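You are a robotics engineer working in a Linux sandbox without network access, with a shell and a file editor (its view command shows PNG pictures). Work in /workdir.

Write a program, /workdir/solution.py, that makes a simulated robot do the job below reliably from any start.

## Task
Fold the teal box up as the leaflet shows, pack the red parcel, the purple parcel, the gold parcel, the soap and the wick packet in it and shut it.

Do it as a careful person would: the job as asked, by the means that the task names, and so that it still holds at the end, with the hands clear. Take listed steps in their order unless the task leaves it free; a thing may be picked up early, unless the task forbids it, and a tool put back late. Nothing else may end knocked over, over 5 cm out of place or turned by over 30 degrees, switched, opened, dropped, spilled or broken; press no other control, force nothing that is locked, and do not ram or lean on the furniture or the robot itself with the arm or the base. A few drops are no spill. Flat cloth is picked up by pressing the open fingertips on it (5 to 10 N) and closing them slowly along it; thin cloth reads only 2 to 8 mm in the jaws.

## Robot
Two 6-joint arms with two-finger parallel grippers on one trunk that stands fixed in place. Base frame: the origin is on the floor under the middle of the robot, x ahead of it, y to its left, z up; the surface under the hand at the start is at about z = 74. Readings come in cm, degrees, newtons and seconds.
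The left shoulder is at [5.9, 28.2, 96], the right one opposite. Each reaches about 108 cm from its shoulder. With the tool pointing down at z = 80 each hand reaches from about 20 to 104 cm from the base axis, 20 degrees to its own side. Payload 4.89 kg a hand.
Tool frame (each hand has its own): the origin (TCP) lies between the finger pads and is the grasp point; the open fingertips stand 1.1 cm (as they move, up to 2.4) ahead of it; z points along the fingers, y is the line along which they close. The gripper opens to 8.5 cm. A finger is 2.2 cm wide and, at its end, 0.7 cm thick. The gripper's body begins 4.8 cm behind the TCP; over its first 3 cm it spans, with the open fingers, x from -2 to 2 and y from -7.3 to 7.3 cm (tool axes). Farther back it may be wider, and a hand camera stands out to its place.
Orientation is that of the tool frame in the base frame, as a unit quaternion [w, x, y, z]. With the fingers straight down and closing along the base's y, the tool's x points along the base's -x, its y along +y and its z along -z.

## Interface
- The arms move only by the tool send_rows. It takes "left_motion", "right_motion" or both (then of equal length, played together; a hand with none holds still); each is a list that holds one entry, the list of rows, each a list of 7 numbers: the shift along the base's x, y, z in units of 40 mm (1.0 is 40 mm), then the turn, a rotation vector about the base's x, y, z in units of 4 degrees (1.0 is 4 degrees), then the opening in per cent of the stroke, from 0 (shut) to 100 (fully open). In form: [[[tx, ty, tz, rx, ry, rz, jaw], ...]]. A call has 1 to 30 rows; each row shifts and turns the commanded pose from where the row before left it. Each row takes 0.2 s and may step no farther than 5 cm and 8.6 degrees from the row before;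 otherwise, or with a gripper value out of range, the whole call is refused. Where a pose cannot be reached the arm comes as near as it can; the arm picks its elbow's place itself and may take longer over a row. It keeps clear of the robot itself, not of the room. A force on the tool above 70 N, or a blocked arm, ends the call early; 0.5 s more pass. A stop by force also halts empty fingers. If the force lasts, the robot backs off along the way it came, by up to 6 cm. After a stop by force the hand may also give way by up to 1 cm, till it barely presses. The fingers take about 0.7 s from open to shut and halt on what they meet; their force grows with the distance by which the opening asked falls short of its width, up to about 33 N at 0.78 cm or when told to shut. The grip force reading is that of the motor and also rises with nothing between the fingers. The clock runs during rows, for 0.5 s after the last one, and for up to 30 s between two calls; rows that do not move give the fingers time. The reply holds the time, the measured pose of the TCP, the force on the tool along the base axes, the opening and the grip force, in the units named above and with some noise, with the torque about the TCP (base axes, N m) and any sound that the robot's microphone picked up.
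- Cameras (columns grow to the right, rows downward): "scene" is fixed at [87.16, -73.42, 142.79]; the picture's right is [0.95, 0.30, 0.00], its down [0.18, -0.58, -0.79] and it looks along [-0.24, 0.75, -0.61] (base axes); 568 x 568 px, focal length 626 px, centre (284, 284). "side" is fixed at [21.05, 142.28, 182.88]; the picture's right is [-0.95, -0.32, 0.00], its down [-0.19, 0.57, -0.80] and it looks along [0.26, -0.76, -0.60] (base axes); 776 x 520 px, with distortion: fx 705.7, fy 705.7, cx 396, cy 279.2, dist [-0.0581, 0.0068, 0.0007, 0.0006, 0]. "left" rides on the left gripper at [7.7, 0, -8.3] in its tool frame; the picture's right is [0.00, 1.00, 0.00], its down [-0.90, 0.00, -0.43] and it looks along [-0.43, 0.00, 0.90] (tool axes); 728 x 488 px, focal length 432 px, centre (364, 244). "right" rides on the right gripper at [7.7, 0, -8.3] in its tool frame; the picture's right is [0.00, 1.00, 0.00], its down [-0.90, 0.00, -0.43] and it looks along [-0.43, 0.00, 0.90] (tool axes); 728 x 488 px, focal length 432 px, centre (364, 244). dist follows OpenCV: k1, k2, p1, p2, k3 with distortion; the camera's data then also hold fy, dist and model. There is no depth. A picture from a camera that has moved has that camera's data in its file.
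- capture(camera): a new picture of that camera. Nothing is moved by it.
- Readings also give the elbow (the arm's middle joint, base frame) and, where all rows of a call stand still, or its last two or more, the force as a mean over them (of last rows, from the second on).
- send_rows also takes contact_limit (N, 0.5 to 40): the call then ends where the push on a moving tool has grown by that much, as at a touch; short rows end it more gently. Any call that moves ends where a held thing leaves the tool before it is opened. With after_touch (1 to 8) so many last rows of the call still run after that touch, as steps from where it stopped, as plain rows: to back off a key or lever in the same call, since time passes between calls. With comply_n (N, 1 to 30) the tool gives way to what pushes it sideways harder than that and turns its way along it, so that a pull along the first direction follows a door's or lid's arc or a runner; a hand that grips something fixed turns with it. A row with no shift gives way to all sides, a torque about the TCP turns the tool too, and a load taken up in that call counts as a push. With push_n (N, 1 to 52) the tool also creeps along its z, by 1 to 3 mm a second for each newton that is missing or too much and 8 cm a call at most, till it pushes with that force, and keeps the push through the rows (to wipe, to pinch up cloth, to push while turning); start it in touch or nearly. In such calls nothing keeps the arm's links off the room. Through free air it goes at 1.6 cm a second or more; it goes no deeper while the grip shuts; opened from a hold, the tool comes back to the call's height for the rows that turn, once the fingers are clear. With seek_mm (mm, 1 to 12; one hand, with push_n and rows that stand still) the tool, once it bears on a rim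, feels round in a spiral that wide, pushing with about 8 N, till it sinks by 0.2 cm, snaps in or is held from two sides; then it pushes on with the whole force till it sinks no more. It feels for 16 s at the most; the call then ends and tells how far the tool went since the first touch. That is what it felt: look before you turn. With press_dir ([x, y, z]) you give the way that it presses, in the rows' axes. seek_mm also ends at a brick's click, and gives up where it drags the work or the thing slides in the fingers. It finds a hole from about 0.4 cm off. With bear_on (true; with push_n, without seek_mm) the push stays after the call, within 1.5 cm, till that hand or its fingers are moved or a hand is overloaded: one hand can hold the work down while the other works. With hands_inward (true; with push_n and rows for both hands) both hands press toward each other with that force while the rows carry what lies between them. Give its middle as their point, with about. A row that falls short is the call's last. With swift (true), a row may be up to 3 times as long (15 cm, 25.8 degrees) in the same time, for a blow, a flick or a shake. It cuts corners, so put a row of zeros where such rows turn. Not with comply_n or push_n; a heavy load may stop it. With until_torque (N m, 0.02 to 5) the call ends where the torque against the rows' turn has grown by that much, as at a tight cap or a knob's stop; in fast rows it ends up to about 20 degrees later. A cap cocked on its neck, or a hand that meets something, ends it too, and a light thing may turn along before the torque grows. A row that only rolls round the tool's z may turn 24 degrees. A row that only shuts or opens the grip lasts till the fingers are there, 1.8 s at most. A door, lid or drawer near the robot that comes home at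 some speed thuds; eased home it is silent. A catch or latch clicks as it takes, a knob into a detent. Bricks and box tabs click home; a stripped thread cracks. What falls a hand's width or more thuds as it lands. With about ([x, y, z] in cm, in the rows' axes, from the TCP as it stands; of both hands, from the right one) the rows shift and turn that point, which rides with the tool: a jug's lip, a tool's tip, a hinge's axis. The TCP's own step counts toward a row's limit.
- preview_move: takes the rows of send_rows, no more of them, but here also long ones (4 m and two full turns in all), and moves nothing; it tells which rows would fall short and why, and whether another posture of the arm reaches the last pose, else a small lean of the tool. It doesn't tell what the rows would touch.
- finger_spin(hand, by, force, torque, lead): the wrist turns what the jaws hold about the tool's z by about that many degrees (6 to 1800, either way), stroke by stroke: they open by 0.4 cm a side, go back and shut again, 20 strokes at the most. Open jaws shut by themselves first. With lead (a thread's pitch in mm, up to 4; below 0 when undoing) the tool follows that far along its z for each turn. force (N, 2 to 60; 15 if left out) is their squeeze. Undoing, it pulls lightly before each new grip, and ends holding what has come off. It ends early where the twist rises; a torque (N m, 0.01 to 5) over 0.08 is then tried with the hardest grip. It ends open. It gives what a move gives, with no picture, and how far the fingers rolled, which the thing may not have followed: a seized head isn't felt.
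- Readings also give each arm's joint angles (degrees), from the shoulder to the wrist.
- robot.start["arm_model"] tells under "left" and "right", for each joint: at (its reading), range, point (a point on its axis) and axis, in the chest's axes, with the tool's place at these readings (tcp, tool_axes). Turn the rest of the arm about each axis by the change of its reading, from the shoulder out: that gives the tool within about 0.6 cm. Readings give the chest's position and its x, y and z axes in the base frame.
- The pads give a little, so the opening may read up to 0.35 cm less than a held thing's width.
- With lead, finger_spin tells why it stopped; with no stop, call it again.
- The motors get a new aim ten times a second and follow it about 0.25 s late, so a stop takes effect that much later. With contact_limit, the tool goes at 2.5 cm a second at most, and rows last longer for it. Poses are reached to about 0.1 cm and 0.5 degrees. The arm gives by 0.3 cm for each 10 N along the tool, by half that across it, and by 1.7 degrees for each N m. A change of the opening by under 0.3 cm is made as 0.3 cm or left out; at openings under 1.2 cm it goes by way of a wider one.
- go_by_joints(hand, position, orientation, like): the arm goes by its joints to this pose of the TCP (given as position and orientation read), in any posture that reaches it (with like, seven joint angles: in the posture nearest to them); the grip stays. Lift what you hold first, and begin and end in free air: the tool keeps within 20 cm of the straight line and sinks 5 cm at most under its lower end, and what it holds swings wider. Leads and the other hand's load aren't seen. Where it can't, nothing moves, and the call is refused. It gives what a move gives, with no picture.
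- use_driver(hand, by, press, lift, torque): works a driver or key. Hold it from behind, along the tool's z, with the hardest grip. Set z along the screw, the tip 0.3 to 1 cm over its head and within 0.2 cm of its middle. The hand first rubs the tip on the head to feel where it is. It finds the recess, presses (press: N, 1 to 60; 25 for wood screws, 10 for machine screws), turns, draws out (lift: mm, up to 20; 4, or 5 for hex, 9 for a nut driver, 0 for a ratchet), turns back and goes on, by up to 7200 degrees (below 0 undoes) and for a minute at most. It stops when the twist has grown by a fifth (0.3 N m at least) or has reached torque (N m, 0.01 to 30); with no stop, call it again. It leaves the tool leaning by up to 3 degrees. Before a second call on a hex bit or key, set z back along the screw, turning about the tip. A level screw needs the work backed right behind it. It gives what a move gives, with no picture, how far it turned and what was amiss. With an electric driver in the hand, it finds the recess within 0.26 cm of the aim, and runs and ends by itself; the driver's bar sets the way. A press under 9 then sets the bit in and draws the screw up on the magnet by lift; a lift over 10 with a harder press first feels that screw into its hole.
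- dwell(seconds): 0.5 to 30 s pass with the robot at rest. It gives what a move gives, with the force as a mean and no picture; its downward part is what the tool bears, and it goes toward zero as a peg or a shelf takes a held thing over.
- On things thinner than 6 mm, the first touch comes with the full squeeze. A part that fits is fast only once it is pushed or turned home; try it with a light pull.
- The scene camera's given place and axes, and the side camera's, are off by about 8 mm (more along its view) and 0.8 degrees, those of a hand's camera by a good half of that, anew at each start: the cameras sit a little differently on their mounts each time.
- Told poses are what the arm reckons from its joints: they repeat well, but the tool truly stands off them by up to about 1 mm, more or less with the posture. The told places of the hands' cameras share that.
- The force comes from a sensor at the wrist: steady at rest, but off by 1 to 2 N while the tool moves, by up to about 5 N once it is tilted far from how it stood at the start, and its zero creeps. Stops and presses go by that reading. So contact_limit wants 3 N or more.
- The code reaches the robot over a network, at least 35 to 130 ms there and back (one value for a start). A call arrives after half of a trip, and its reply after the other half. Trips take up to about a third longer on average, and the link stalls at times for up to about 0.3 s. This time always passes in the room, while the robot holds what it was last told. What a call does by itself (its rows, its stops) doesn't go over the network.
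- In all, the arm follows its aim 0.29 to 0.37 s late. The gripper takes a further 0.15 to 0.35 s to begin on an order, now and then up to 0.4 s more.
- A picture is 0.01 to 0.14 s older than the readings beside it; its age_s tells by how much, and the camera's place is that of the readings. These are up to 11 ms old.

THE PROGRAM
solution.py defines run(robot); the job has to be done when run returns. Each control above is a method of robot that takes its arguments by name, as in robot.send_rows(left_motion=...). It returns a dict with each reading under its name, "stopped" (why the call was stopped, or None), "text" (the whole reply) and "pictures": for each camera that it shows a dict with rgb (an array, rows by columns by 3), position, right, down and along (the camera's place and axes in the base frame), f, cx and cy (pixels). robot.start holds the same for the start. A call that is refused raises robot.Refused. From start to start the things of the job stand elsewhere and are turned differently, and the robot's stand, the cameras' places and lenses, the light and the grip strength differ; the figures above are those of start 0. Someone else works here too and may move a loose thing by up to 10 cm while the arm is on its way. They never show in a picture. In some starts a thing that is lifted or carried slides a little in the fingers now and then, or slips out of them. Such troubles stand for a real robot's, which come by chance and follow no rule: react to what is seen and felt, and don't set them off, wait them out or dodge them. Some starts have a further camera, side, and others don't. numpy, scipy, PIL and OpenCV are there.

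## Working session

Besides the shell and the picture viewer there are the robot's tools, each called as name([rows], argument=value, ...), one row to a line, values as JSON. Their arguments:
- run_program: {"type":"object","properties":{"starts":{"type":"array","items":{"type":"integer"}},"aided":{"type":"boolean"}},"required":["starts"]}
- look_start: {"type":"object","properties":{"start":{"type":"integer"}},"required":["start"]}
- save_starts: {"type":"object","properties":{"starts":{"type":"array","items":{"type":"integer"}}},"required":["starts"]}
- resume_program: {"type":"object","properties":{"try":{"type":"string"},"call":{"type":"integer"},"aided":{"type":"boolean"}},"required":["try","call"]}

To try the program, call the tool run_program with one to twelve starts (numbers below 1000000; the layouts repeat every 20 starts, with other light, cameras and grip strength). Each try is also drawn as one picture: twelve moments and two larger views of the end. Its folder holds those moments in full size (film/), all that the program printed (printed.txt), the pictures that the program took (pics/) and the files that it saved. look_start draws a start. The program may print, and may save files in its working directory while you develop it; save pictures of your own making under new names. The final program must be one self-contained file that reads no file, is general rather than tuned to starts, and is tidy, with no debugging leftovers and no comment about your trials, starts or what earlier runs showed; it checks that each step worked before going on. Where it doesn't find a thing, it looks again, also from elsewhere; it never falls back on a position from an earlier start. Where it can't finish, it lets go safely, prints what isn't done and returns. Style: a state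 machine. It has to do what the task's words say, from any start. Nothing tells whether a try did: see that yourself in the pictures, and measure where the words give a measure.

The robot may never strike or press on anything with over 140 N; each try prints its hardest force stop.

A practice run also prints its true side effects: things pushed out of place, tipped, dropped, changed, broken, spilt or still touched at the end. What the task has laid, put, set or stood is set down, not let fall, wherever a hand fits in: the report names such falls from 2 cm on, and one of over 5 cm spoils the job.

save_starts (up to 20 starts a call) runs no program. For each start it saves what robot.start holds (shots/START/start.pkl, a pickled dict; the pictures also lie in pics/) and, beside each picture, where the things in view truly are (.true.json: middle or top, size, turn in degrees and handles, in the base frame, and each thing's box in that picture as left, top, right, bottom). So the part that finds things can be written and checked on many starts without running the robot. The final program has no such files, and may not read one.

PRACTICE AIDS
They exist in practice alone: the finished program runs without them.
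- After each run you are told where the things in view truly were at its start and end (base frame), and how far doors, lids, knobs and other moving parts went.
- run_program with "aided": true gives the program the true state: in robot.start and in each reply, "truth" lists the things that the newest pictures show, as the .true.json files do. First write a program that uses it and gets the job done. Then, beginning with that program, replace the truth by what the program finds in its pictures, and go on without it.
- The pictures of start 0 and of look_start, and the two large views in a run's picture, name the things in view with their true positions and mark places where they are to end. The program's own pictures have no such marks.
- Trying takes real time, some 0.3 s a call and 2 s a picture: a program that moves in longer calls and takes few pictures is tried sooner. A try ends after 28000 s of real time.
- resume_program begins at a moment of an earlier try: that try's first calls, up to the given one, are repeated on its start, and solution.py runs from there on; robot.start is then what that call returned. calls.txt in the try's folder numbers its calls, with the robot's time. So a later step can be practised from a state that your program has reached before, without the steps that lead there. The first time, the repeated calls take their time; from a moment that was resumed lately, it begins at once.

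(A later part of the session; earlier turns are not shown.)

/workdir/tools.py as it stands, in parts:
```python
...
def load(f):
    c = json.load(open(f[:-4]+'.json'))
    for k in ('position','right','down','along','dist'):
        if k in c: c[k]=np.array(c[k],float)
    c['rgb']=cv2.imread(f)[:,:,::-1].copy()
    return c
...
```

run_program(starts=[153,154,155,156,157,158,159,142,144,145], aided=true)

```text
start 153: the program ran to its end; ended at 860 s after 310 calls; force stops 0; side effects: none; picture: runs/065_start153/film.png
truly, at the start (base frame, cm): teal box middle [68.2, -8.3, 74.1], turned 5.0 degrees; red parcel middle [52.5, -35.7, 75.7], turned -100.0 degrees; teal box inside top [68.1, -8.1, 74.3], turned 5.0 degrees; purple parcel middle [78.7, -38.7, 75.7], turned -29.0 degrees; gold parcel middle [55.1, 41.6, 75.7], turned 159.0 degrees; soap middle [67.1, -34.2, 75.5], turned 179.0 degrees; wick packet middle [70.5, 45.8, 75.5], turned 150.0 degrees; teal box lid flap middle [65.2, 28.0, 74.1], turned to 0.0 degrees (shut 90.0, open 0.0); teal box lid middle [66.2, 16.3, 74.1], turned to 0.0 degrees (shut 90.0, open 0.0); teal box left lid wing middle [52.6, 15.6, 74.1], turned to 0.0 degrees (shut 90.0, open 0.0); teal box left front ear middle [54.6, -22.2, 74.1], turned to 0.0 degrees (shut 90.0, open 0.0); teal box right lid wing middle [79.7, 17.8, 74.1], turned to 0.0 degrees (shut 90.0, open 0.0); teal box back wall middle [67.2, 4.3, 74.1], turned to -0.0 degrees (shut 90.0, open 0.0); teal box inner wall middle [69.6, -26.4, 74.1], turned to 0.0 degrees (shut 90.0, open 0.0); teal box wall top middle [69.4, -23.7, 74.1], turned to -0.0 degrees (shut 90.0, open 0.0); teal box front wall middle [69.2, -20.9, 74.1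], turned to -0.0 degrees (shut 90.0, open 0.0)
truly, at the end (base frame, cm): teal box middle [68.0, -9.0, 74.1], turned 2.0 degrees; red parcel middle [75.0, -10.8, 76.0], turned -89.0 degrees; teal box inside top [68.0, -8.8, 74.3], turned 2.0 degrees; purple parcel middle [67.9, -11.0, 76.0], turned -89.0 degrees; gold parcel middle [60.8, -11.3, 76.0], turned 91.0 degrees; soap middle [72.3, -3.3, 75.8], turned -179.0 degrees; wick packet middle [63.2, -3.4, 75.8], turned -178.0 degrees; teal box wall top middle [68.3, -18.8, 79.1], turned to 85.5 degrees (shut 90.0, open 0.0); teal box left front ear middle [59.1, -19.1, 76.6], turned to 89.6 degrees (shut 90.0, open 0.0); teal box front wall middle [68.3, -19.2, 76.6], turned to 89.4 degrees (shut 90.0, open 0.0); teal box inner wall middle [68.3, -18.5, 76.7], turned to 93.6 degrees (shut 90.0, open 0.0); teal box lid flap middle [68.3, -17.7, 76.3], turned to 102.7 degrees (shut 90.0, open 0.0); teal box right front ear middle [77.5, -18.5, 76.6], turned to 89.6 degrees (shut 90.0, open 0.0); teal box lid middle [68.0, -8.6, 78.7], turned to 91.5 degrees (shut 90.0, open 0.0); teal box left side middle [55.8, -9.4, 76.6], turned to 89.7 degrees (shut 90.0, open 0.0); teal box left lid wing middle [56.2, -9.2, 76.7], turned to 87.8 degrees (shut 90.0, open 0.0)
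truly, parts that move: teal box lid flap turns from 90 (shut) to 0 (open) degrees: 0 at the start, 0 to 172 on the way, 102.7 at the end; teal box lid turns from 90 (shut) to 0 (open) degrees: 0 at the start, -2.7 to 91.5 on the way, 91.5 at the end; teal box left lid wing turns from 90 (shut) to 0 (open) degrees: 0 at the start, 0 to 99.7 on the way, 87.8 at the end; teal box left front ear turns from 90 (shut) to 0 (open) degrees: 0 at the start, -45.8 to 151.2 on the way, 89.6 at the end; teal box right lid wing turns from 90 (shut) to 0 (open) degrees: 0 at the start, 0 to 170.1 on the way, 100.5 at the end; teal box back wall turns from 90 (shut) to 0 (open) degrees: -0 at the start, -0.4 to 90.7 on the way, 90.7 at the end; teal box inner wall turns from 90 (shut) to 0 (open) degrees: 0 at the start, 0 to 107.3 on the way, 93.6 at the end; teal box wall top turns from 90 (shut) to 0 (open) degrees: -0 at the start, -0 to 98.4 on the way, 85.5 at the end
<su0><fosi9>  drag left [-0.92  1.07  0.  ]
[1 2][87 91]<fofrea47>  ear 87  ear 90<rafrwa61>[1]F 13.0 <roinwa71><sefrwa82>[112]    #86 ['heard: click, click']
<fobaea87>  ear 98  ear 98<rabawa108>[0][31]<laliop122>[0]<pa130>g 12.3<pa148>  spot#153 purp False [  8.86 -32.05] -33 err[7.44 0.15] 5 z75.7
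g 12.1<pa169>g 12.5<pa186>g 16.7<pa203>g 11.7<folied220>[ 1 -1 -1][100  46 104]<brliup258>[0][35]<swli279>[90 27]<tuwi288>z-0z1z2z3<prli298><chli301>[90 90][94 90]END t860 nwing=88 flap=103 lid=92 top=86 inner=94

start 154: the program ran to its end; ended at 833 s after 303 calls; force stops 0; side effects: none; picture: runs/065_start154/film.png
truly, at the start (base frame, cm): teal box middle [64.6, -12.9, 74.1], turned 9.0 degrees; red parcel middle [52.1, -44.9, 75.7], turned -174.0 degrees; teal box inside top [64.6, -12.7, 74.3], turned 9.0 degrees; purple parcel middle [64.1, -44.6, 75.7], turned 72.0 degrees; gold parcel middle [57.1, 40.7, 75.7], turned -111.0 degrees; soap middle [89.5, -38.7, 75.5], turned -51.0 degrees; wick packet middle [75.9, 31.4, 75.5], turned -142.0 degrees; teal box left front ear middle [52.3, -27.8, 74.1], turned to 0.0 degrees (shut 90.0, open 0.0); teal box lid middle [60.7, 11.5, 74.1], turned to 0.0 degrees (shut 90.0, open 0.0); teal box wall top middle [67.1, -28.1, 74.1], turned to -0.0 degrees (shut 90.0, open 0.0); teal box lid flap middle [58.8, 23.0, 74.1], turned to 0.0 degrees (shut 90.0, open 0.0); teal box inner wall middle [67.6, -30.8, 74.1], turned to 0.0 degrees (shut 90.0, open 0.0); teal box left lid wing middle [47.1, 9.7, 74.1], turned to 0.0 degrees (shut 90.0, open 0.0); teal box front wall middle [66.7, -25.3, 74.1], turned to -0.0 degrees (shut 90.0, open 0.0); teal box left side middle [50.2, -15.2, 74.1], turned to 0.0 degrees (shut 90.0, open 0.0); teal box back wall middle [62.6, -0.4, 74.1], turned to -0.0 degrees (shut 90.0, open 0.0)
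truly, at the end (base frame, cm): teal box middle [65.1, -14.6, 74.1], turned 6.0 degrees; red parcel middle [72.2, -15.8, 76.0], turned 95.0 degrees; teal box inside top [65.1, -14.4, 74.3], turned 6.0 degrees; purple parcel middle [65.3, -16.8, 76.0], turned 95.0 degrees; gold parcel middle [58.3, -17.3, 76.0], turned -84.0 degrees; soap middle [69.1, -8.4, 75.8], turned 5.0 degrees; wick packet middle [60.1, -9.1, 75.8], turned -174.0 degrees; teal box wall top middle [66.1, -24.4, 79.1], turned to 83.5 degrees (shut 90.0, open 0.0); teal box left front ear middle [56.9, -25.3, 76.6], turned to 89.6 degrees (shut 90.0, open 0.0); teal box front wall middle [66.1, -24.7, 76.6], turned to 89.4 degrees (shut 90.0, open 0.0); teal box inner wall middle [66.1, -24.0, 76.7], turned to 95.6 degrees (shut 90.0, open 0.0); teal box lid flap middle [66.0, -23.3, 76.7], turned to 102.5 degrees (shut 90.0, open 0.0); teal box right front ear middle [75.3, -23.5, 76.6], turned to 89.6 degrees (shut 90.0, open 0.0); teal box lid middle [65.1, -14.2, 78.9], turned to 90.4 degrees (shut 90.0, open 0.0); teal box left lid wing middle [53.4, -15.6, 76.9], turned to 87.8 degrees (shut 90.0, open 0.0); teal box left side middle [53.0, -15.8, 76.6], turned to 89.4 degrees (shut 90.0, open 0.0)
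truly, parts that move: teal box left front ear turns from 90 (shut) to 0 (open) degrees: 0 at the start, -46.2 to 151.3 on the way, 89.6 at the end; teal box lid turns from 90 (shut) to 0 (open) degrees: 0 at the start, -2.7 to 90.4 on the way, 90.4 at the end; teal box wall top turns from 90 (shut) to 0 (open) degrees: -0 at the start, -0 to 98.4 on the way, 83.5 at the end; teal box lid flap turns from 90 (shut) to 0 (open) degrees: 0 at the start, 0 to 172 on the way, 102.5 at the end; teal box inner wall turns from 90 (shut) to 0 (open) degrees: 0 at the start, 0 to 107.7 on the way, 95.6 at the end; teal box left lid wing turns from 90 (shut) to 0 (open) degrees: 0 at the start, 0 to 102.3 on the way, 87.8 at the end; teal box front wall turns from 90 (shut) to 0 (open) degrees: -0 at the start, -0 to 90.5 on the way, 89.4 at the end; teal box left side turns from 90 (shut) to 0 (open) degrees: 0 at the start, 0 to 151.1 on the way, 89.4 at the end
<su0><fosi9>[3 1][87 91]<fofrea40>  ear 88  ear 90<rafrwa54>[1]F 9.0 <roinwa64><sefrwa75>[116]    #79 ['heard: click, click']
<fobaea80>  ear 98  ear 99<rabawa101>[0][31]<laliop115>[0]<pa123>g 8.8<pa141>  spot#146 purp False [ -5.85 -31.61] 63 err[-3.22  7.55] 2 z75.7
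g 8.7<pa162>g 7.1<pa179>g 19.5<pa196>g 6.7<folied213>[ 0  1 -1]  look#250 l 64.3 -12.9 8.1 q0.84 [ 95.  54. 111.] err[ 0.57 -0.1 ] -0.1 t0 fwing=100 nwing=39 flap=103
<brliup250>[1][36]<swli272>[92 24]<tuwi281>z-0z1z2z2z1<prli291><chli294>[95 90][94 90]END t833 nwing=88 flap=102 top=84 inner=96

start 155: the program ran to its end; ended at 854 s after 324 calls; force stops 0; side effects: none; picture: runs/065_start155/film.png
truly, at the start (base frame, cm): teal box middle [65.8, -12.6, 74.1], turned -11.0 degrees; red parcel middle [56.9, -39.0, 75.7], turned -24.0 degrees; teal box inside top [65.9, -12.4, 74.3], turned -11.0 degrees; purple parcel middle [62.7, -50.4, 75.7], turned -152.0 degrees; gold parcel middle [82.9, 30.8, 75.7], turned 180.0 degrees; soap middle [83.8, -41.0, 75.5], turned -144.0 degrees; wick packet middle [50.2, 21.6, 75.5], turned -39.0 degrees; teal box inner wall middle [62.3, -30.4, 74.1], turned to 0.0 degrees (shut 90.0, open 0.0); teal box left back ear middle [53.9, 2.6, 74.1], turned to 0.0 degrees (shut 90.0, open 0.0); teal box wall top middle [62.8, -27.7, 74.1], turned to -0.0 degrees (shut 90.0, open 0.0); teal box left lid wing middle [57.3, 14.7, 74.1], turned to 0.0 degrees (shut 90.0, open 0.0); teal box front wall middle [63.4, -24.9, 74.1], turned to -0.0 degrees (shut 90.0, open 0.0); teal box back wall middle [68.3, -0.2, 74.1], turned to -0.0 degrees (shut 90.0, open 0.0); teal box lid middle [70.6, 11.7, 74.1], turned to 0.0 degrees (shut 90.0, open 0.0); teal box left side middle [51.5, -9.7, 74.1], turned to 0.0 degrees (shut 90.0, open 0.0); teal box left front ear middle [49.0, -22.2, 74.1], turned to 0.0 degrees (shut 90.0, open 0.0)
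truly, at the end (base frame, cm): teal box middle [60.0, -20.1, 74.1], turned -14.0 degrees; red parcel middle [66.3, -23.7, 76.0], turned -104.0 degrees; teal box inside top [60.1, -19.9, 74.3], turned -14.0 degrees; purple parcel middle [59.4, -22.3, 76.0], turned -104.0 degrees; gold parcel middle [52.7, -20.4, 76.0], turned -105.0 degrees; soap middle [65.9, -15.3, 75.8], turned 166.0 degrees; wick packet middle [57.1, -13.3, 75.8], turned -14.0 degrees; teal box wall top middle [57.6, -29.7, 79.1], turned to 83.7 degrees (shut 90.0, open 0.0); teal box left front ear middle [48.7, -27.4, 76.6], turned to 89.6 degrees (shut 90.0, open 0.0); teal box front wall middle [57.6, -30.0, 76.6], turned to 89.4 degrees (shut 90.0, open 0.0); teal box inner wall middle [57.7, -29.3, 76.7], turned to 95.4 degrees (shut 90.0, open 0.0); teal box lid flap middle [57.9, -28.5, 76.5], turned to 102.4 degrees (shut 90.0, open 0.0); teal box right front ear middle [66.6, -31.9, 76.6], turned to 89.6 degrees (shut 90.0, open 0.0); teal box lid middle [60.1, -19.7, 78.8], turned to 90.9 degrees (shut 90.0, open 0.0); teal box left lid wing middle [48.7, -17.1, 76.8], turned to 87.8 degrees (shut 90.0, open 0.0); teal box left side middle [48.2, -17.1, 76.6], turned to 89.5 degrees (shut 90.0, open 0.0)
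truly, parts that move: teal box inner wall turns from 90 (shut) to 0 (open) degrees: 0 at the start, 0 to 107.5 on the way, 95.4 at the end; teal box left back ear turns from 90 (shut) to 0 (open) degrees: 0 at the start, -37.7 to 164.3 on the way, 96.8 at the end; teal box wall top turns from 90 (shut) to 0 (open) degrees: -0 at the start, -0 to 98.3 on the way, 83.7 at the end; teal box left lid wing turns from 90 (shut) to 0 (open) degrees: 0 at the start, 0 to 100.2 on the way, 87.8 at the end; teal box front wall turns from 90 (shut) to 0 (open) degrees: -0 at the start, -0 to 91.4 on the way, 89.4 at the end; teal box back wall turns from 90 (shut) to 0 (open) degrees: -0 at the start, -0.3 to 90.7 on the way, 90.7 at the end; teal box lid turns from 90 (shut) to 0 (open) degrees: 0 at the start, -2.7 to 90.9 on the way, 90.9 at the end; teal box left side turns from 90 (shut) to 0 (open) degrees: 0 at the start, 0 to 149 on the way, 89.5 at the end
<su0><fosi9>  drag left [-1.37  1.77  0.  ]
[1 1][87 90]<fofrea47>  ear 88  ear 88<rafrwa61>[1]F 13.2 <roinwa71><sefrwa82>[117]    #86 ['heard: click, click']
<fobaea87>  drag right [-1.22 -9.41  0.  ]
  drag right [-2.35  1.57  0.  ]
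  ear 98  ear 98<rabawa122>[0][31]<laliop137>[0]<pa145>g 8.3<pa163>g 7.0<pa180>g 8.1<pa199>g 18.4<pa216>g 6.1<folied233>[ 1  0 -1][ 99  47 104]<brliup270>[0][36]<swli293>[90 26]<tuwi302>z1z1z1z2<prli312><chli315>[90 90][94 90]END t854 nwing=88 flap=102 lid=91 top=84 inner=95

start 156: the program ran to its end; ended at 858 s after 309 calls; force stops 0; side effects: none; picture: runs/065_start156/film.png
truly, at the start (base frame, cm): teal box middle [60.6, -21.2, 74.1], turned -9.0 degrees; red parcel middle [53.5, -52.8, 75.7], turned 50.0 degrees; teal box inside top [60.6, -21.0, 74.3], turned -9.0 degrees; purple parcel middle [63.9, -50.6, 75.7], turned 105.0 degrees; gold parcel middle [49.6, 30.6, 75.7], turned -165.0 degrees; soap middle [73.9, -56.9, 75.5], turned 52.0 degrees; wick packet middle [50.7, 21.3, 75.5], turned -18.0 degrees; teal box left back ear middle [48.2, -6.4, 74.1], turned to 0.0 degrees (shut 90.0, open 0.0); teal box left lid wing middle [51.2, 5.7, 74.1], turned to 0.0 degrees (shut 90.0, open 0.0); teal box back wall middle [62.6, -8.7, 74.1], turned to -0.0 degrees (shut 90.0, open 0.0); teal box lid middle [64.6, 3.2, 74.1], turned to 0.0 degrees (shut 90.0, open 0.0); teal box inner wall middle [57.7, -39.1, 74.1], turned to 0.0 degrees (shut 90.0, open 0.0); teal box wall top middle [58.1, -36.4, 74.1], turned to -0.0 degrees (shut 90.0, open 0.0); teal box left side middle [46.2, -18.8, 74.1], turned to 0.0 degrees (shut 90.0, open 0.0); teal box lid flap middle [66.5, 14.7, 74.1], turned to 0.0 degrees (shut 90.0, open 0.0); teal box left front ear middle [44.1, -31.4, 74.1], turned to 0.0 degrees (shut 90.0, open 0.0)
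truly, at the end (base frame, cm): teal box middle [60.2, -21.1, 74.1], turned -11.0 degrees; red parcel middle [66.5, -24.5, 76.0], turned 78.0 degrees; teal box inside top [60.3, -20.9, 74.3], turned -11.0 degrees; purple parcel middle [59.6, -23.2, 76.0], turned 78.0 degrees; gold parcel middle [52.7, -21.7, 76.0], turned -102.0 degrees; wick packet middle [56.9, -14.5, 75.8], turned -12.0 degrees; teal box wall top middle [58.3, -30.8, 79.1], turned to 82.5 degrees (shut 90.0, open 0.0); teal box left front ear middle [49.3, -29.0, 76.6], turned to 89.6 degrees (shut 90.0, open 0.0); teal box front wall middle [58.3, -31.1, 76.6], turned to 89.5 degrees (shut 90.0, open 0.0); teal box inner wall middle [58.4, -30.4, 76.7], turned to 96.6 degrees (shut 90.0, open 0.0); teal box lid flap middle [58.6, -29.6, 76.4], turned to 102.7 degrees (shut 90.0, open 0.0); teal box lid middle [60.3, -20.7, 78.7], turned to 91.3 degrees (shut 90.0, open 0.0); teal box left lid wing middle [48.7, -18.7, 76.8], turned to 87.8 degrees (shut 90.0, open 0.0); teal box left side middle [48.3, -18.8, 76.6], turned to 89.6 degrees (shut 90.0, open 0.0); teal box right lid wing middle [71.4, -23.1, 76.8], turned to 100.1 degrees (shut 90.0, open 0.0); teal box right side middle [72.2, -23.5, 76.6], turned to 89.6 degrees (shut 90.0, open 0.0)
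truly, parts that move: teal box left back ear turns from 90 (shut) to 0 (open) degrees: 0 at the start, -27.7 to 162.3 on the way, 96 at the end; teal box left lid wing turns from 90 (shut) to 0 (open) degrees: 0 at the start, 0 to 98.1 on the way, 87.8 at the end; teal box back wall turns from 90 (shut) to 0 (open) degrees: -0 at the start, -1.1 to 90.7 on the way, 90.7 at the end; teal box lid turns from 90 (shut) to 0 (open) degrees: 0 at the start, -2.7 to 91.3 on the way, 91.3 at the end; teal box inner wall turns from 90 (shut) to 0 (open) degrees: 0 at the start, 0 to 107.4 on the way, 96.6 at the end; teal box wall top turns from 90 (shut) to 0 (open) degrees: -0 at the start, -0 to 97.6 on the way, 82.5 at the end; teal box left side turns from 90 (shut) to 0 (open) degrees: 0 at the start, 0 to 146.1 on the way, 89.6 at the end; teal box lid flap turns from 90 (shut) to 0 (open) degrees: 0 at the start, 0 to 172 on the way, 102.7 at the end
<su0><fosi9>  drag left [-1.32  1.81  0.  ]
[1 1][88 88]<fofrea47>  ear 87  ear 88<rafrwa61>[1]F 10.5 <roinwa73><sefrwa83>[90]    #87 ['heard: click, click']
<fobaea88>  ear 100  ear 97<rabawa109>[0][31]<laliop124>[0]<pa132>g 4.3<pa150>g 4.9<pa167>g 5.1<pa184>g 18.4<pa201>g 4.3<folied218>[ 1 -1 -1][ 97  52 104]<brliup256>[0][36]<swli278>[90 26]<tuwi287>z2z2z2z3<prli297><chli300>[90 90][90 90]END t858 fwing=100 nwing=88 flap=103 lid=91 top=82 inner=97

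start 157: the program ran to its end; ended at 838 s after 301 calls; force stops 0; side effects: none; picture: runs/065_start157/film.png
truly, at the start (base frame, cm): teal box middle [62.0, -1.0, 74.1], turned 7.0 degrees; red parcel middle [52.3, -31.0, 75.7], turned -146.0 degrees; teal box inside top [62.0, -0.9, 74.3], turned 7.0 degrees; purple parcel middle [65.2, -30.9, 75.7], turned -73.0 degrees; gold parcel middle [53.4, 52.4, 75.7], turned 72.0 degrees; soap middle [81.1, -22.6, 75.5], turned 7.0 degrees; wick packet middle [86.4, 35.3, 75.5], turned 79.0 degrees; teal box left front ear middle [49.1, -15.5, 74.1], turned to 0.0 degrees (shut 90.0, open 0.0); teal box lid middle [58.9, 23.5, 74.1], turned to 0.0 degrees (shut 90.0, open 0.0); teal box wall top middle [63.9, -16.3, 74.1], turned to -0.0 degrees (shut 90.0, open 0.0); teal box inner wall middle [64.3, -19.0, 74.1], turned to 0.0 degrees (shut 90.0, open 0.0); teal box front wall middle [63.6, -13.6, 74.1], turned to -0.0 degrees (shut 90.0, open 0.0); teal box lid flap middle [57.5, 35.1, 74.1], turned to 0.0 degrees (shut 90.0, open 0.0); teal box left lid wing middle [45.4, 22.1, 74.1], turned to 0.0 degrees (shut 90.0, open 0.0); teal box back wall middle [60.4, 11.5, 74.1], turned to -0.0 degrees (shut 90.0, open 0.0); teal box left side middle [47.5, -2.9, 74.1], turned to 0.0 degrees (shut 90.0, open 0.0)
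truly, at the end (base frame, cm): teal box middle [62.6, -3.1, 74.1], turned 4.0 degrees; red parcel middle [69.7, -4.9, 76.0], turned -87.0 degrees; purple parcel middle [62.6, -5.1, 76.0], turned -87.0 degrees; gold parcel middle [55.5, -5.6, 76.0], turned 93.0 degrees; soap middle [66.6, 3.3, 75.8], turned 3.0 degrees; wick packet middle [57.6, 2.6, 75.8], turned 4.0 degrees; teal box wall top middle [63.2, -12.9, 79.1], turned to 84.4 degrees (shut 90.0, open 0.0); teal box left front ear middle [54.0, -13.5, 76.6], turned to 89.6 degrees (shut 90.0, open 0.0); teal box front wall middle [63.2, -13.3, 76.6], turned to 89.4 degrees (shut 90.0, open 0.0); teal box inner wall middle [63.2, -12.6, 76.7], turned to 94.7 degrees (shut 90.0, open 0.0); teal box lid flap middle [63.1, -11.8, 76.5], turned to 102.6 degrees (shut 90.0, open 0.0); teal box right front ear middle [72.4, -12.3, 76.6], turned to 89.6 degrees (shut 90.0, open 0.0); teal box lid middle [62.6, -2.7, 78.8], turned to 91.0 degrees (shut 90.0, open 0.0); teal box left lid wing middle [50.8, -3.7, 76.8], turned to 87.8 degrees (shut 90.0, open 0.0); teal box left side middle [50.4, -3.9, 76.6], turned to 89.6 degrees (shut 90.0, open 0.0); teal box right lid wing middle [73.9, -2.2, 76.8], turned to 99.5 degrees (shut 90.0, open 0.0)
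truly, parts that move: teal box left front ear turns from 90 (shut) to 0 (open) degrees: 0 at the start, -45.9 to 151.2 on the way, 89.6 at the end; teal box lid turns from 90 (shut) to 0 (open) degrees: 0 at the start, -2.7 to 91 on the way, 91 at the end; teal box wall top turns from 90 (shut) to 0 (open) degrees: -0 at the start, -0 to 97.6 on the way, 84.4 at the end; teal box inner wall turns from 90 (shut) to 0 (open) degrees: 0 at the start, 0 to 107.9 on the way, 94.7 at the end; teal box front wall turns from 90 (shut) to 0 (open) degrees: -0 at the start, -0 to 90.5 on the way, 89.4 at the end; teal box lid flap turns from 90 (shut) to 0 (open) degrees: 0 at the start, 0 to 172 on the way, 102.6 at the end; teal box left lid wing turns from 90 (shut) to 0 (open) degrees: 0 at the start, 0 to 99.7 on the way, 87.8 at the end; teal box back wall turns from 90 (shut) to 0 (open) degrees: -0 at the start, -0.2 to 90.7 on the way, 90.7 at the end
<su0><fosi9>[1 1][88 91]<fofrea40>  ear 88  ear 90<rafrwa54>[1]F 11.3 <roinwa64><sefrwa75>[90]    #79 ['heard: click, click']
<fobaea80>  ear 98  ear 98<rabawa101>[0][31]<laliop115>[0]<pa123>g 6.8<pa141>g 9.9<pa158>g 9.9<pa175>g 19.3<pa192>g 9.2<folied209>[ 0 -1 -2][101  46 104]<brliup247>[0][36]<swli270>[90 28]<tuwi279>z1z2z3z4z1<prli289><chli292>[90 90][89 90]END t838 fwing=100 nwing=88 flap=103 lid=91 top=84 inner=95

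start 158: the program ran to its end; ended at 834 s after 306 calls; force stops 0; side effects: none; picture: runs/065_start158/film.png
truly, at the start (base frame, cm): teal box middle [57.8, -3.4, 74.1], turned 26.0 degrees; red parcel middle [41.7, -37.0, 75.7], turned -37.0 degrees; teal box inside top [57.7, -3.3, 74.3], turned 26.0 degrees; purple parcel middle [61.1, -37.7, 75.7], turned -91.0 degrees; gold parcel middle [52.7, 51.6, 75.7], turned -142.0 degrees; soap middle [69.3, -31.5, 75.5], turned -56.0 degrees; wick packet middle [66.5, 41.4, 75.5], turned -41.0 degrees; teal box left front ear middle [50.2, -21.3, 74.1], turned to 0.0 degrees (shut 90.0, open 0.0); teal box right lid wing middle [59.2, 25.1, 74.1], turned to 0.0 degrees (shut 90.0, open 0.0); teal box inner wall middle [65.7, -19.8, 74.1], turned to 0.0 degrees (shut 90.0, open 0.0); teal box wall top middle [64.5, -17.3, 74.1], turned to -0.0 degrees (shut 90.0, open 0.0); teal box right back ear middle [65.5, 14.2, 74.1], turned to 0.0 degrees (shut 90.0, open 0.0); teal box front wall middle [63.3, -14.8, 74.1], turned to -0.0 degrees (shut 90.0, open 0.0); teal box lid middle [47.0, 18.8, 74.1], turned to 0.0 degrees (shut 90.0, open 0.0); teal box back wall middle [52.3, 7.9, 74.1], turned to -0.0 degrees (shut 90.0, open 0.0); teal box left side middle [44.6, -9.8, 74.1], turned to 0.0 degrees (shut 90.0, open 0.0)
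truly, at the end (base frame, cm): teal box middle [57.7, -4.4, 74.1], turned 23.0 degrees; red parcel middle [65.0, -3.4, 76.0], turned -68.0 degrees; teal box inside top [57.7, -4.2, 74.3], turned 23.0 degrees; purple parcel middle [58.6, -6.4, 76.0], turned -67.0 degrees; gold parcel middle [52.1, -9.0, 76.0], turned -68.0 degrees; soap middle [59.7, 2.7, 75.8], turned 22.0 degrees; wick packet middle [51.2, -0.6, 75.8], turned 22.0 degrees; teal box wall top middle [61.5, -13.5, 79.1], turned to 84.1 degrees (shut 90.0, open 0.0); teal box left front ear middle [53.0, -17.0, 76.6], turned to 89.6 degrees (shut 90.0, open 0.0); teal box front wall middle [61.7, -13.8, 76.6], turned to 89.4 degrees (shut 90.0, open 0.0); teal box inner wall middle [61.4, -13.1, 76.7], turned to 95.0 degrees (shut 90.0, open 0.0); teal box lid flap middle [61.1, -12.4, 76.5], turned to 102.5 degrees (shut 90.0, open 0.0); teal box right front ear middle [70.1, -9.9, 76.6], turned to 89.6 degrees (shut 90.0, open 0.0); teal box lid middle [57.6, -3.9, 78.8], turned to 90.9 degrees (shut 90.0, open 0.0); teal box left lid wing middle [46.8, -8.7, 76.8], turned to 87.8 degrees (shut 90.0, open 0.0); teal box left side middle [46.5, -9.0, 76.6], turned to 89.5 degrees (shut 90.0, open 0.0)
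truly, parts that move: teal box left front ear turns from 90 (shut) to 0 (open) degrees: 0 at the start, -48.9 to 150.7 on the way, 89.6 at the end; teal box right lid wing turns from 90 (shut) to 0 (open) degrees: 0 at the start, 0 to 170.9 on the way, 101 at the end; teal box inner wall turns from 90 (shut) to 0 (open) degrees: 0 at the start, 0 to 107.6 on the way, 95 at the end; teal box wall top turns from 90 (shut) to 0 (open) degrees: -0 at the start, -0 to 97.6 on the way, 84.1 at the end; teal box right back ear turns from 90 (shut) to 0 (open) degrees: 0 at the start, -27.9 to 161.5 on the way, 95.6 at the end; teal box front wall turns from 90 (shut) to 0 (open) degrees: -0 at the start, -0 to 91.1 on the way, 89.4 at the end; teal box lid turns from 90 (shut) to 0 (open) degrees: 0 at the start, -2.7 to 90.9 on the way, 90.9 at the end; teal box back wall turns from 90 (shut) to 0 (open) degrees: -0 at the start, -1.3 to 90.7 on the way, 90.7 at the end
<su0><fosi9>  drag left [-0.47  1.34  0.  ]
[3 1][86 91]<fofrea47>  ear 88  ear 90<rafrwa61>[1]F 9.3 <roinwa72><sefrwa82>[90]    #86 ['heard: click, click']
<fobaea87>  ear 97  ear 98<rabawa108>[0][31]<laliop122>[0]<pa130>g 6.3<pa148>g 8.5<pa165>g 8.4<pa182>g 5.6<pa199>g 6.9<folied216>[ 1  0 -1]  edge -0.31
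[102  44 106]<brliup254>[0][35]<swli275>[91 26]<tuwi284>z2z4z3z3<prli294><chli297>[90 90][89 90]END t834 nwing=88 flap=102 lid=91 top=84 inner=95

start 159: the program ran to its end; ended at 848 s after 307 calls; force stops 0; side effects: none; picture: runs/065_start159/film.png
truly, at the start (base frame, cm): teal box middle [64.3, -18.1, 74.1], turned 20.0 degrees; red parcel middle [68.3, -50.5, 75.7], turned 88.0 degrees; teal box inside top [64.2, -18.0, 74.3], turned 20.0 degrees; purple parcel middle [88.1, -40.0, 75.7], turned -105.0 degrees; gold parcel middle [60.8, 34.9, 75.7], turned -156.0 degrees; soap middle [60.8, -51.3, 75.5], turned 92.0 degrees; wick packet middle [49.5, 33.3, 75.5], turned -38.0 degrees; teal box lid flap middle [51.8, 16.1, 74.1], turned to 0.0 degrees (shut 90.0, open 0.0); teal box lid middle [55.8, 5.1, 74.1], turned to 0.0 degrees (shut 90.0, open 0.0); teal box left front ear middle [54.9, -35.1, 74.1], turned to 0.0 degrees (shut 90.0, open 0.0); teal box right lid wing middle [68.5, 10.1, 74.1], turned to 0.0 degrees (shut 90.0, open 0.0); teal box left lid wing middle [42.9, 0.7, 74.1], turned to 0.0 degrees (shut 90.0, open 0.0); teal box inner wall middle [70.5, -35.2, 74.1], turned to 0.0 degrees (shut 90.0, open 0.0); teal box back wall middle [60.0, -6.3, 74.1], turned to -0.0 degrees (shut 90.0, open 0.0); teal box wall top middle [69.6, -32.6, 74.1], turned to -0.0 degrees (shut 90.0, open 0.0); teal box front wall middle [68.6, -30.0, 74.1], turned to -0.0 degrees (shut 90.0, open 0.0)
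truly, at the end (base frame, cm): teal box middle [67.4, -19.7, 74.1], turned 18.0 degrees; red parcel middle [74.6, -19.5, 76.0], turned 108.0 degrees; teal box inside top [67.3, -19.6, 74.3], turned 18.0 degrees; purple parcel middle [68.0, -21.8, 76.0], turned -73.0 degrees; gold parcel middle [61.3, -23.8, 76.0], turned -72.0 degrees; soap middle [69.8, -12.7, 75.8], turned 18.0 degrees; teal box wall top middle [70.4, -29.1, 79.1], turned to 85.2 degrees (shut 90.0, open 0.0); teal box left front ear middle [61.6, -31.9, 76.6], turned to 89.6 degrees (shut 90.0, open 0.0); teal box front wall middle [70.5, -29.4, 76.6], turned to 89.4 degrees (shut 90.0, open 0.0); teal box inner wall middle [70.3, -28.8, 76.7], turned to 94.0 degrees (shut 90.0, open 0.0); teal box lid flap middle [70.0, -28.0, 76.4], turned to 102.6 degrees (shut 90.0, open 0.0); teal box right front ear middle [79.2, -26.3, 76.6], turned to 89.6 degrees (shut 90.0, open 0.0); teal box lid middle [67.2, -19.3, 78.7], turned to 91.4 degrees (shut 90.0, open 0.0); teal box left side middle [55.8, -23.5, 76.6], turned to 89.6 degrees (shut 90.0, open 0.0); teal box left lid wing middle [56.1, -23.2, 76.7], turned to 87.8 degrees (shut 90.0, open 0.0); wheel set middle [84.7, -81.9, 77.0], turned -90.0 degrees
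truly, parts that move: teal box lid flap turns from 90 (shut) to 0 (open) degrees: 0 at the start, 0 to 172 on the way, 102.6 at the end; teal box lid turns from 90 (shut) to 0 (open) degrees: 0 at the start, -2.7 to 91.4 on the way, 91.4 at the end; teal box left front ear turns from 90 (shut) to 0 (open) degrees: 0 at the start, -39.8 to 149.3 on the way, 89.6 at the end; teal box right lid wing turns from 90 (shut) to 0 (open) degrees: 0 at the start, 0 to 170.2 on the way, 100.5 at the end; teal box left lid wing turns from 90 (shut) to 0 (open) degrees: 0 at the start, 0 to 98 on the way, 87.8 at the end; teal box inner wall turns from 90 (shut) to 0 (open) degrees: 0 at the start, 0 to 105.1 on the way, 94 at the end; teal box back wall turns from 90 (shut) to 0 (open) degrees: -0 at the start, -0.8 to 90.7 on the way, 90.7 at the end; teal box wall top turns from 90 (shut) to 0 (open) degrees: -0 at the start, -0 to 98.4 on the way, 85.2 at the end
<su0><fosi9>[1 1][87 90]<fofrea40>  ear 88  ear 88<rafrwa54>[0]F 8.8 <roinwa64><sefrwa75>[90]    #79 ['heard: click, click']
<fobaea80>  drag right [ 1.88 -0.69  0.  ]
  ear 98  ear 98<rabawa108>[0][32]<laliop123>[0]<pa131>g 5.4<pa149>g 5.2<pa166>g 6.0<pa183>g 5.8<pa200>g 5.3<folied217>[ 1  1 -1][101  44 104]<brliup255>[0][36]<swli276>[90 27]<tuwi285>z0z-0z1z1<prli295><chli298>[90 90][94 90]END t848 nwing=88 flap=103 lid=91 top=85 inner=94

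start 142: the program ran to its end; ended at 857 s after 321 calls; force stops 0; side effects: none; picture: runs/065_start142/film.png
truly, at the start (base frame, cm): teal box middle [78.1, -24.0, 74.1], turned 10.0 degrees; red parcel middle [62.9, -52.9, 75.7], turned 5.0 degrees; teal box inside top [78.1, -23.8, 74.3], turned 10.0 degrees; purple parcel middle [90.1, -50.3, 75.7], turned 111.0 degrees; gold parcel middle [63.0, 33.1, 75.7], turned 93.0 degrees; soap middle [73.8, -52.6, 75.5], turned -19.0 degrees; wick packet middle [64.0, 18.7, 75.5], turned 91.0 degrees; teal box lid flap middle [71.8, 11.9, 74.1], turned to 0.0 degrees (shut 90.0, open 0.0); teal box left lid wing middle [60.3, -1.6, 74.1], turned to 0.0 degrees (shut 90.0, open 0.0); teal box left front ear middle [65.9, -39.0, 74.1], turned to 0.0 degrees (shut 90.0, open 0.0); teal box lid middle [73.8, 0.4, 74.1], turned to 0.0 degrees (shut 90.0, open 0.0); teal box left side middle [63.7, -26.5, 74.1], turned to 0.0 degrees (shut 90.0, open 0.0); teal box right lid wing middle [87.2, 3.1, 74.1], turned to 0.0 degrees (shut 90.0, open 0.0); teal box left back ear middle [61.6, -14.1, 74.1], turned to 0.0 degrees (shut 90.0, open 0.0); teal box back wall middle [75.9, -11.5, 74.1], turned to -0.0 degrees (shut 90.0, open 0.0)
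truly, at the end (base frame, cm): teal box middle [64.2, -27.6, 74.1], turned 7.0 degrees; red parcel middle [71.3, -28.8, 76.0], turned -83.0 degrees; teal box inside top [64.2, -27.5, 74.3], turned 7.0 degrees; purple parcel middle [64.4, -29.7, 76.0], turned 97.0 degrees; gold parcel middle [57.3, -30.6, 76.0], turned 97.0 degrees; soap middle [68.0, -21.3, 75.8], turned 7.0 degrees; wick packet middle [58.9, -22.2, 75.8], turned 7.0 degrees; teal box wall top middle [65.4, -37.4, 79.1], turned to 83.3 degrees (shut 90.0, open 0.0); teal box left front ear middle [56.2, -38.5, 76.6], turned to 89.6 degrees (shut 90.0, open 0.0); teal box front wall middle [65.5, -37.7, 76.6], turned to 89.4 degrees (shut 90.0, open 0.0); teal box inner wall middle [65.4, -37.0, 76.7], turned to 95.8 degrees (shut 90.0, open 0.0); teal box lid flap middle [65.3, -36.3, 76.6], turned to 102.6 degrees (shut 90.0, open 0.0); teal box right front ear middle [74.6, -36.3, 76.6], turned to 89.6 degrees (shut 90.0, open 0.0); teal box lid middle [64.2, -27.2, 78.8], turned to 90.8 degrees (shut 90.0, open 0.0); teal box left lid wing middle [52.5, -28.9, 76.9], turned to 87.8 degrees (shut 90.0, open 0.0); teal box left side middle [52.1, -29.1, 76.6], turned to 89.5 degrees (shut 90.0, open 0.0)
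truly, parts that move: teal box lid flap turns from 90 (shut) to 0 (open) degrees: 0 at the start, 0 to 172 on the way, 102.6 at the end; teal box left lid wing turns from 90 (shut) to 0 (open) degrees: 0 at the start, -0.4 to 100.9 on the way, 87.8 at the end; teal box left front ear turns from 90 (shut) to 0 (open) degrees: 0 at the start, -45.3 to 151 on the way, 89.6 at the end; teal box lid turns from 90 (shut) to 0 (open) degrees: 0 at the start, -2.7 to 90.8 on the way, 90.8 at the end; teal box left side turns from 90 (shut) to 0 (open) degrees: 0 at the start, -1.6 to 150.8 on the way, 89.5 at the end; teal box right lid wing turns from 90 (shut) to 0 (open) degrees: 0 at the start, 0 to 168.1 on the way, 99.2 at the end; teal box left back ear turns from 90 (shut) to 0 (open) degrees: 0 at the start, -45.3 to 162.4 on the way, 95.7 at the end; teal box back wall turns from 90 (shut) to 0 (open) degrees: -0 at the start, -1.1 to 90.7 on the way, 90.7 at the end
<su0><fosi9>  drag left [-12.17   0.09   0.  ]
  drag left [-0.83  1.15  0.  ]
[0 1][88 91]<fofrea54>  ear 88  ear 89<rafrwa68>[0]F 10.0 <roinwa78><sefrwa89>[117]    #93 ['heard: click, click']
<fobaea94>  drag right [-1.15 -0.83  0.  ]
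  ear 98  ear 98<rabawa122>[0]  edge -0.29
[31]<laliop136>[0]<pa144>g 7.4<pa162>g 6.4<pa179>g 7.5<pa196>g 17.4<pa213>g 5.1<folied230>[1 1 1]  edge -0.28
[ 99  44 104]<brliup268>[0][36]<swli290>[91 26]<tuwi299>z2z3z5z4<prli309><chli312>[90 90][89 90]END t856 nwing=88 flap=103 lid=91 top=83 inner=96

start 144: the program ran to its end; ended at 872 s after 336 calls; force stops 0; side effects: none; picture: runs/065_start144/film.png
truly, at the start (base frame, cm): teal box middle [71.1, -19.1, 74.1], turned 7.0 degrees; red parcel middle [67.2, -50.2, 75.7], turned -96.0 degrees; teal box inside top [71.0, -18.9, 74.3], turned 7.0 degrees; purple parcel middle [74.9, -48.3, 75.7], turned -95.0 degrees; gold parcel middle [74.3, 33.3, 75.7], turned -79.0 degrees; soap middle [83.3, -49.5, 75.5], turned -144.0 degrees; wick packet middle [62.7, 31.1, 75.5], turned -98.0 degrees; teal box left front ear middle [58.0, -33.4, 74.1], turned to 0.0 degrees (shut 90.0, open 0.0); teal box left side middle [56.5, -20.8, 74.1], turned to 0.0 degrees (shut 90.0, open 0.0); teal box left lid wing middle [54.7, 4.2, 74.1], turned to 0.0 degrees (shut 90.0, open 0.0); teal box inner wall middle [73.1, -37.1, 74.1], turned to 0.0 degrees (shut 90.0, open 0.0); teal box lid flap middle [66.9, 17.0, 74.1], turned to 0.0 degrees (shut 90.0, open 0.0); teal box wall top middle [72.8, -34.4, 74.1], turned to -0.0 degrees (shut 90.0, open 0.0); teal box front wall middle [72.5, -31.7, 74.1], turned to -0.0 degrees (shut 90.0, open 0.0); teal box lid middle [68.2, 5.5, 74.1], turned to 0.0 degrees (shut 90.0, open 0.0); teal box left back ear middle [55.1, -8.3, 74.1], turned to 0.0 degrees (shut 90.0, open 0.0)
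truly, at the end (base frame, cm): teal box middle [65.0, -17.7, 74.1], turned 2.0 degrees; red parcel middle [72.0, -19.6, 76.0], turned -88.0 degrees; teal box inside top [65.0, -17.5, 74.3], turned 2.0 degrees; purple parcel middle [64.9, -20.0, 76.0], turned -88.0 degrees; gold parcel middle [57.8, -20.0, 76.0], turned -89.0 degrees; soap middle [69.3, -11.5, 75.8], turned -178.0 degrees; wick packet middle [60.2, -12.0, 75.8], turned -178.0 degrees; teal box wall top middle [65.3, -27.6, 79.1], turned to 83.5 degrees (shut 90.0, open 0.0); teal box left front ear middle [56.1, -27.9, 76.6], turned to 89.6 degrees (shut 90.0, open 0.0); teal box front wall middle [65.3, -27.9, 76.6], turned to 89.4 degrees (shut 90.0, open 0.0); teal box inner wall middle [65.3, -27.2, 76.7], turned to 95.6 degrees (shut 90.0, open 0.0); teal box lid flap middle [65.3, -26.4, 76.5], turned to 102.6 degrees (shut 90.0, open 0.0); teal box right front ear middle [74.6, -27.2, 76.6], turned to 89.6 degrees (shut 90.0, open 0.0); teal box lid middle [65.0, -17.3, 78.8], turned to 91.0 degrees (shut 90.0, open 0.0); teal box left lid wing middle [53.2, -18.0, 76.8], turned to 87.8 degrees (shut 90.0, open 0.0); teal box left side middle [52.8, -18.1, 76.6], turned to 89.5 degrees (shut 90.0, open 0.0)
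truly, parts that move: teal box left front ear turns from 90 (shut) to 0 (open) degrees: 0 at the start, -49.5 to 151.2 on the way, 89.6 at the end; teal box left side turns from 90 (shut) to 0 (open) degrees: 0 at the start, -0.2 to 152 on the way, 89.5 at the end; teal box left lid wing turns from 90 (shut) to 0 (open) degrees: 0 at the start, -0.6 to 102.9 on the way, 87.8 at the end; teal box inner wall turns from 90 (shut) to 0 (open) degrees: 0 at the start, 0 to 109.3 on the way, 95.6 at the end; teal box lid flap turns from 90 (shut) to 0 (open) degrees: 0 at the start, 0 to 172 on the way, 102.6 at the end; teal box wall top turns from 90 (shut) to 0 (open) degrees: -0 at the start, -0 to 98.3 on the way, 83.5 at the end; teal box front wall turns from 90 (shut) to 0 (open) degrees: -0 at the start, -0 to 90.5 on the way, 89.4 at the end; teal box lid turns from 90 (shut) to 0 (open) degrees: 0 at the start, -2.7 to 91 on the way, 91 at the end
<su0><fosi9>  drag left [-2.76  2.32  0.  ]
[0 2][87 91]<fofrea47>  ear 88  ear 89<rafrwa61>[1]!! #65 the right hand met something on its way down
    fside=82 nside=86 ffear=88 fbear=-12
<rafrwa68>  drag left [-2.98  0.31  0.  ]
[1]F 8.2 <roinwa98><sefrwa109>[90]    #113 ['heard: click, click']
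<fobaea114>  ear 99  ear 98<rabawa135>[0][32]<laliop151>[0]<pa159>g 7.1<pa177>g 5.3<pa194>g 7.5<pa211>g 19.2<pa228>g 4.3<folied245>[ 1  0 -1][101  44 104]<brliup283>[0][36]<swli305>[91 26]<tuwi314>z-0z0z1z2<prli324><chli327>[90 90][90 90]END t872 nwing=88 flap=103 lid=91 top=84 inner=96

start 145: the program ran to its end; ended at 883 s after 323 calls; force stops 0; side effects: none; picture: runs/065_start145/film.png
truly, at the start (base frame, cm): teal box middle [71.8, -16.0, 74.1], turned -17.0 degrees; red parcel middle [94.2, -35.3, 75.7], turned 129.0 degrees; teal box inside top [71.8, -15.8, 74.3], turned -17.0 degrees; purple parcel middle [68.1, -43.4, 75.7], turned 116.0 degrees; gold parcel middle [60.4, 33.7, 75.7], turned -146.0 degrees; soap middle [57.0, -52.3, 75.5], turned 128.0 degrees; wick packet middle [87.2, 32.5, 75.5], turned -157.0 degrees; teal box left lid wing middle [65.9, 11.9, 74.1], turned to 0.0 degrees (shut 90.0, open 0.0); teal box left back ear middle [61.4, 0.2, 74.1], turned to 0.0 degrees (shut 90.0, open 0.0); teal box left front ear middle [54.2, -24.0, 74.1], turned to 0.0 degrees (shut 90.0, open 0.0); teal box left side middle [57.8, -11.8, 74.1], turned to 0.0 degrees (shut 90.0, open 0.0); teal box inner wall middle [66.6, -33.4, 74.1], turned to 0.0 degrees (shut 90.0, open 0.0); teal box lid middle [78.8, 7.7, 74.1], turned to 0.0 degrees (shut 90.0, open 0.0); teal box wall top middle [67.4, -30.7, 74.1], turned to -0.0 degrees (shut 90.0, open 0.0); teal box back wall middle [75.4, -3.9, 74.1], turned to -0.0 degrees (shut 90.0, open 0.0); teal box front wall middle [68.2, -28.1, 74.1], turned to -0.0 degrees (shut 90.0, open 0.0)
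truly, at the end (base frame, cm): teal box middle [61.6, -12.0, 74.1], turned -21.0 degrees; red parcel middle [67.5, -16.1, 76.0], turned 69.0 degrees; teal box inside top [61.7, -11.8, 74.3], turned -21.0 degrees; purple parcel middle [60.9, -13.5, 76.0], turned 69.0 degrees; gold parcel middle [54.3, -11.4, 76.0], turned -111.0 degrees; wick packet middle [59.4, -4.8, 75.8], turned 160.0 degrees; teal box wall top middle [58.2, -21.2, 79.1], turned to 82.5 degrees (shut 90.0, open 0.0); teal box front wall middle [58.1, -21.5, 76.6], turned to 89.5 degrees (shut 90.0, open 0.0); teal box inner wall middle [58.3, -20.8, 76.7], turned to 96.6 degrees (shut 90.0, open 0.0); teal box lid flap middle [58.6, -20.1, 76.4], turned to 102.7 degrees (shut 90.0, open 0.0); teal box right front ear middle [66.8, -24.4, 76.6], turned to 89.6 degrees (shut 90.0, open 0.0); teal box lid middle [61.8, -11.6, 78.7], turned to 91.3 degrees (shut 90.0, open 0.0); teal box left lid wing middle [50.7, -7.7, 76.8], turned to 87.8 degrees (shut 90.0, open 0.0); teal box left side middle [50.2, -7.7, 76.6], turned to 89.6 degrees (shut 90.0, open 0.0); teal box right lid wing middle [72.3, -15.8, 76.8], turned to 100.2 degrees (shut 90.0, open 0.0); teal box right side middle [73.0, -16.2, 76.6], turned to 89.6 degrees (shut 90.0, open 0.0)
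truly, parts that move: teal box left lid wing turns from 90 (shut) to 0 (open) degrees: 0 at the start, 0 to 98.6 on the way, 87.8 at the end; teal box left back ear turns from 90 (shut) to 0 (open) degrees: 0 at the start, -46.6 to 164 on the way, 96.5 at the end; teal box left front ear turns from 90 (shut) to 0 (open) degrees: 0 at the start, -46.6 to 152.4 on the way, 89.6 at the end; teal box left side turns from 90 (shut) to 0 (open) degrees: 0 at the start, 0 to 151.2 on the way, 89.6 at the end; teal box inner wall turns from 90 (shut) to 0 (open) degrees: 0 at the start, 0 to 109.2 on the way, 96.6 at the end; teal box lid turns from 90 (shut) to 0 (open) degrees: 0 at the start, -2.7 to 91.3 on the way, 91.3 at the end; teal box wall top turns from 90 (shut) to 0 (open) degrees: -0 at the start, -0 to 98.2 on the way, 82.5 at the end; teal box back wall turns from 90 (shut) to 0 (open) degrees: -0 at the start, -0.2 to 90.7 on the way, 90.7 at the end
<su0><fosi9>  drag left [-10.05   2.22   0.  ]
  look#19 r 61.7 -10.4 -18.5 q0.72  err[-0.04 -0.05] 0.5 t0 
[1 5][86 91]<fofrea47>  ear 88  ear 92<rafrwa61>[2]F 11.9 <roinwa71><sefrwa82>[90]    #86 ['heard: click, click']
<fobaea87>  ear 98  ear 98<rabawa108>[0][33]<laliop124>[0]<pa132>!! #142 the red parcel has left the fingers
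    flap=1 top=82 inner=98 fbear=96
<pa148>g 8.2<pa165>g 8.8<pa182>g 7.8<pa199>g 18.9<pa216>g 9.2<folied233>[1 1 3][100  45 111]<brliup271>[0][36]<swli292>[91 27]<tuwi301>z1z0z-0z1<prli311><chli314>[90 90][94 90]END t883 fwing=100 nwing=88 flap=103 lid=91 top=82 inner=97
```

```bash
cd /workdir; ls runs/065_start144/pics/*.png | sed 's/.*\///' | sed -n '1,26p' | tr '\n' ' '; python3 - <<'EOF'
import json,glob
for f in sorted(glob.glob('runs/065_start144/pics/*.true.json'))[:30]:
    T=json.load(open(f)); T=T if isinstance(T,list) else T.get('things',T)
    print(f.split('/')[-1][:10],[(t['name'][:4],t['centre'][:2],t['yaw']) for t in T if t['name'] in('purple parcel','teal box','red parcel')])
EOF
```

```text
000_left.png 000_right.png 000_scene.png 000_side.png 002_left.png 003_right.png 006_left.png 007_right.png 009_left.png 010_right.png 014_right.png 023_right.png 031_right.png 064_right.png 066_right.png 083_right.png 085_right.png 089_scene.png 094_left.png 095_right.png 097_left.png 098_right.png 102_right.png 110_right.png 117_right.png 141_right.png 
```

```bash
cd /workdir; python3 tools.py 065_start144 3 0.55 '014_right' '085_right' '089_scene' '095_right' '102_right' '110_right'
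```

```text
runs/065_start144 ['014_right.png', '085_right.png', '089_scene.png', '095_right.png', '102_right.png', '110_right.png']
```

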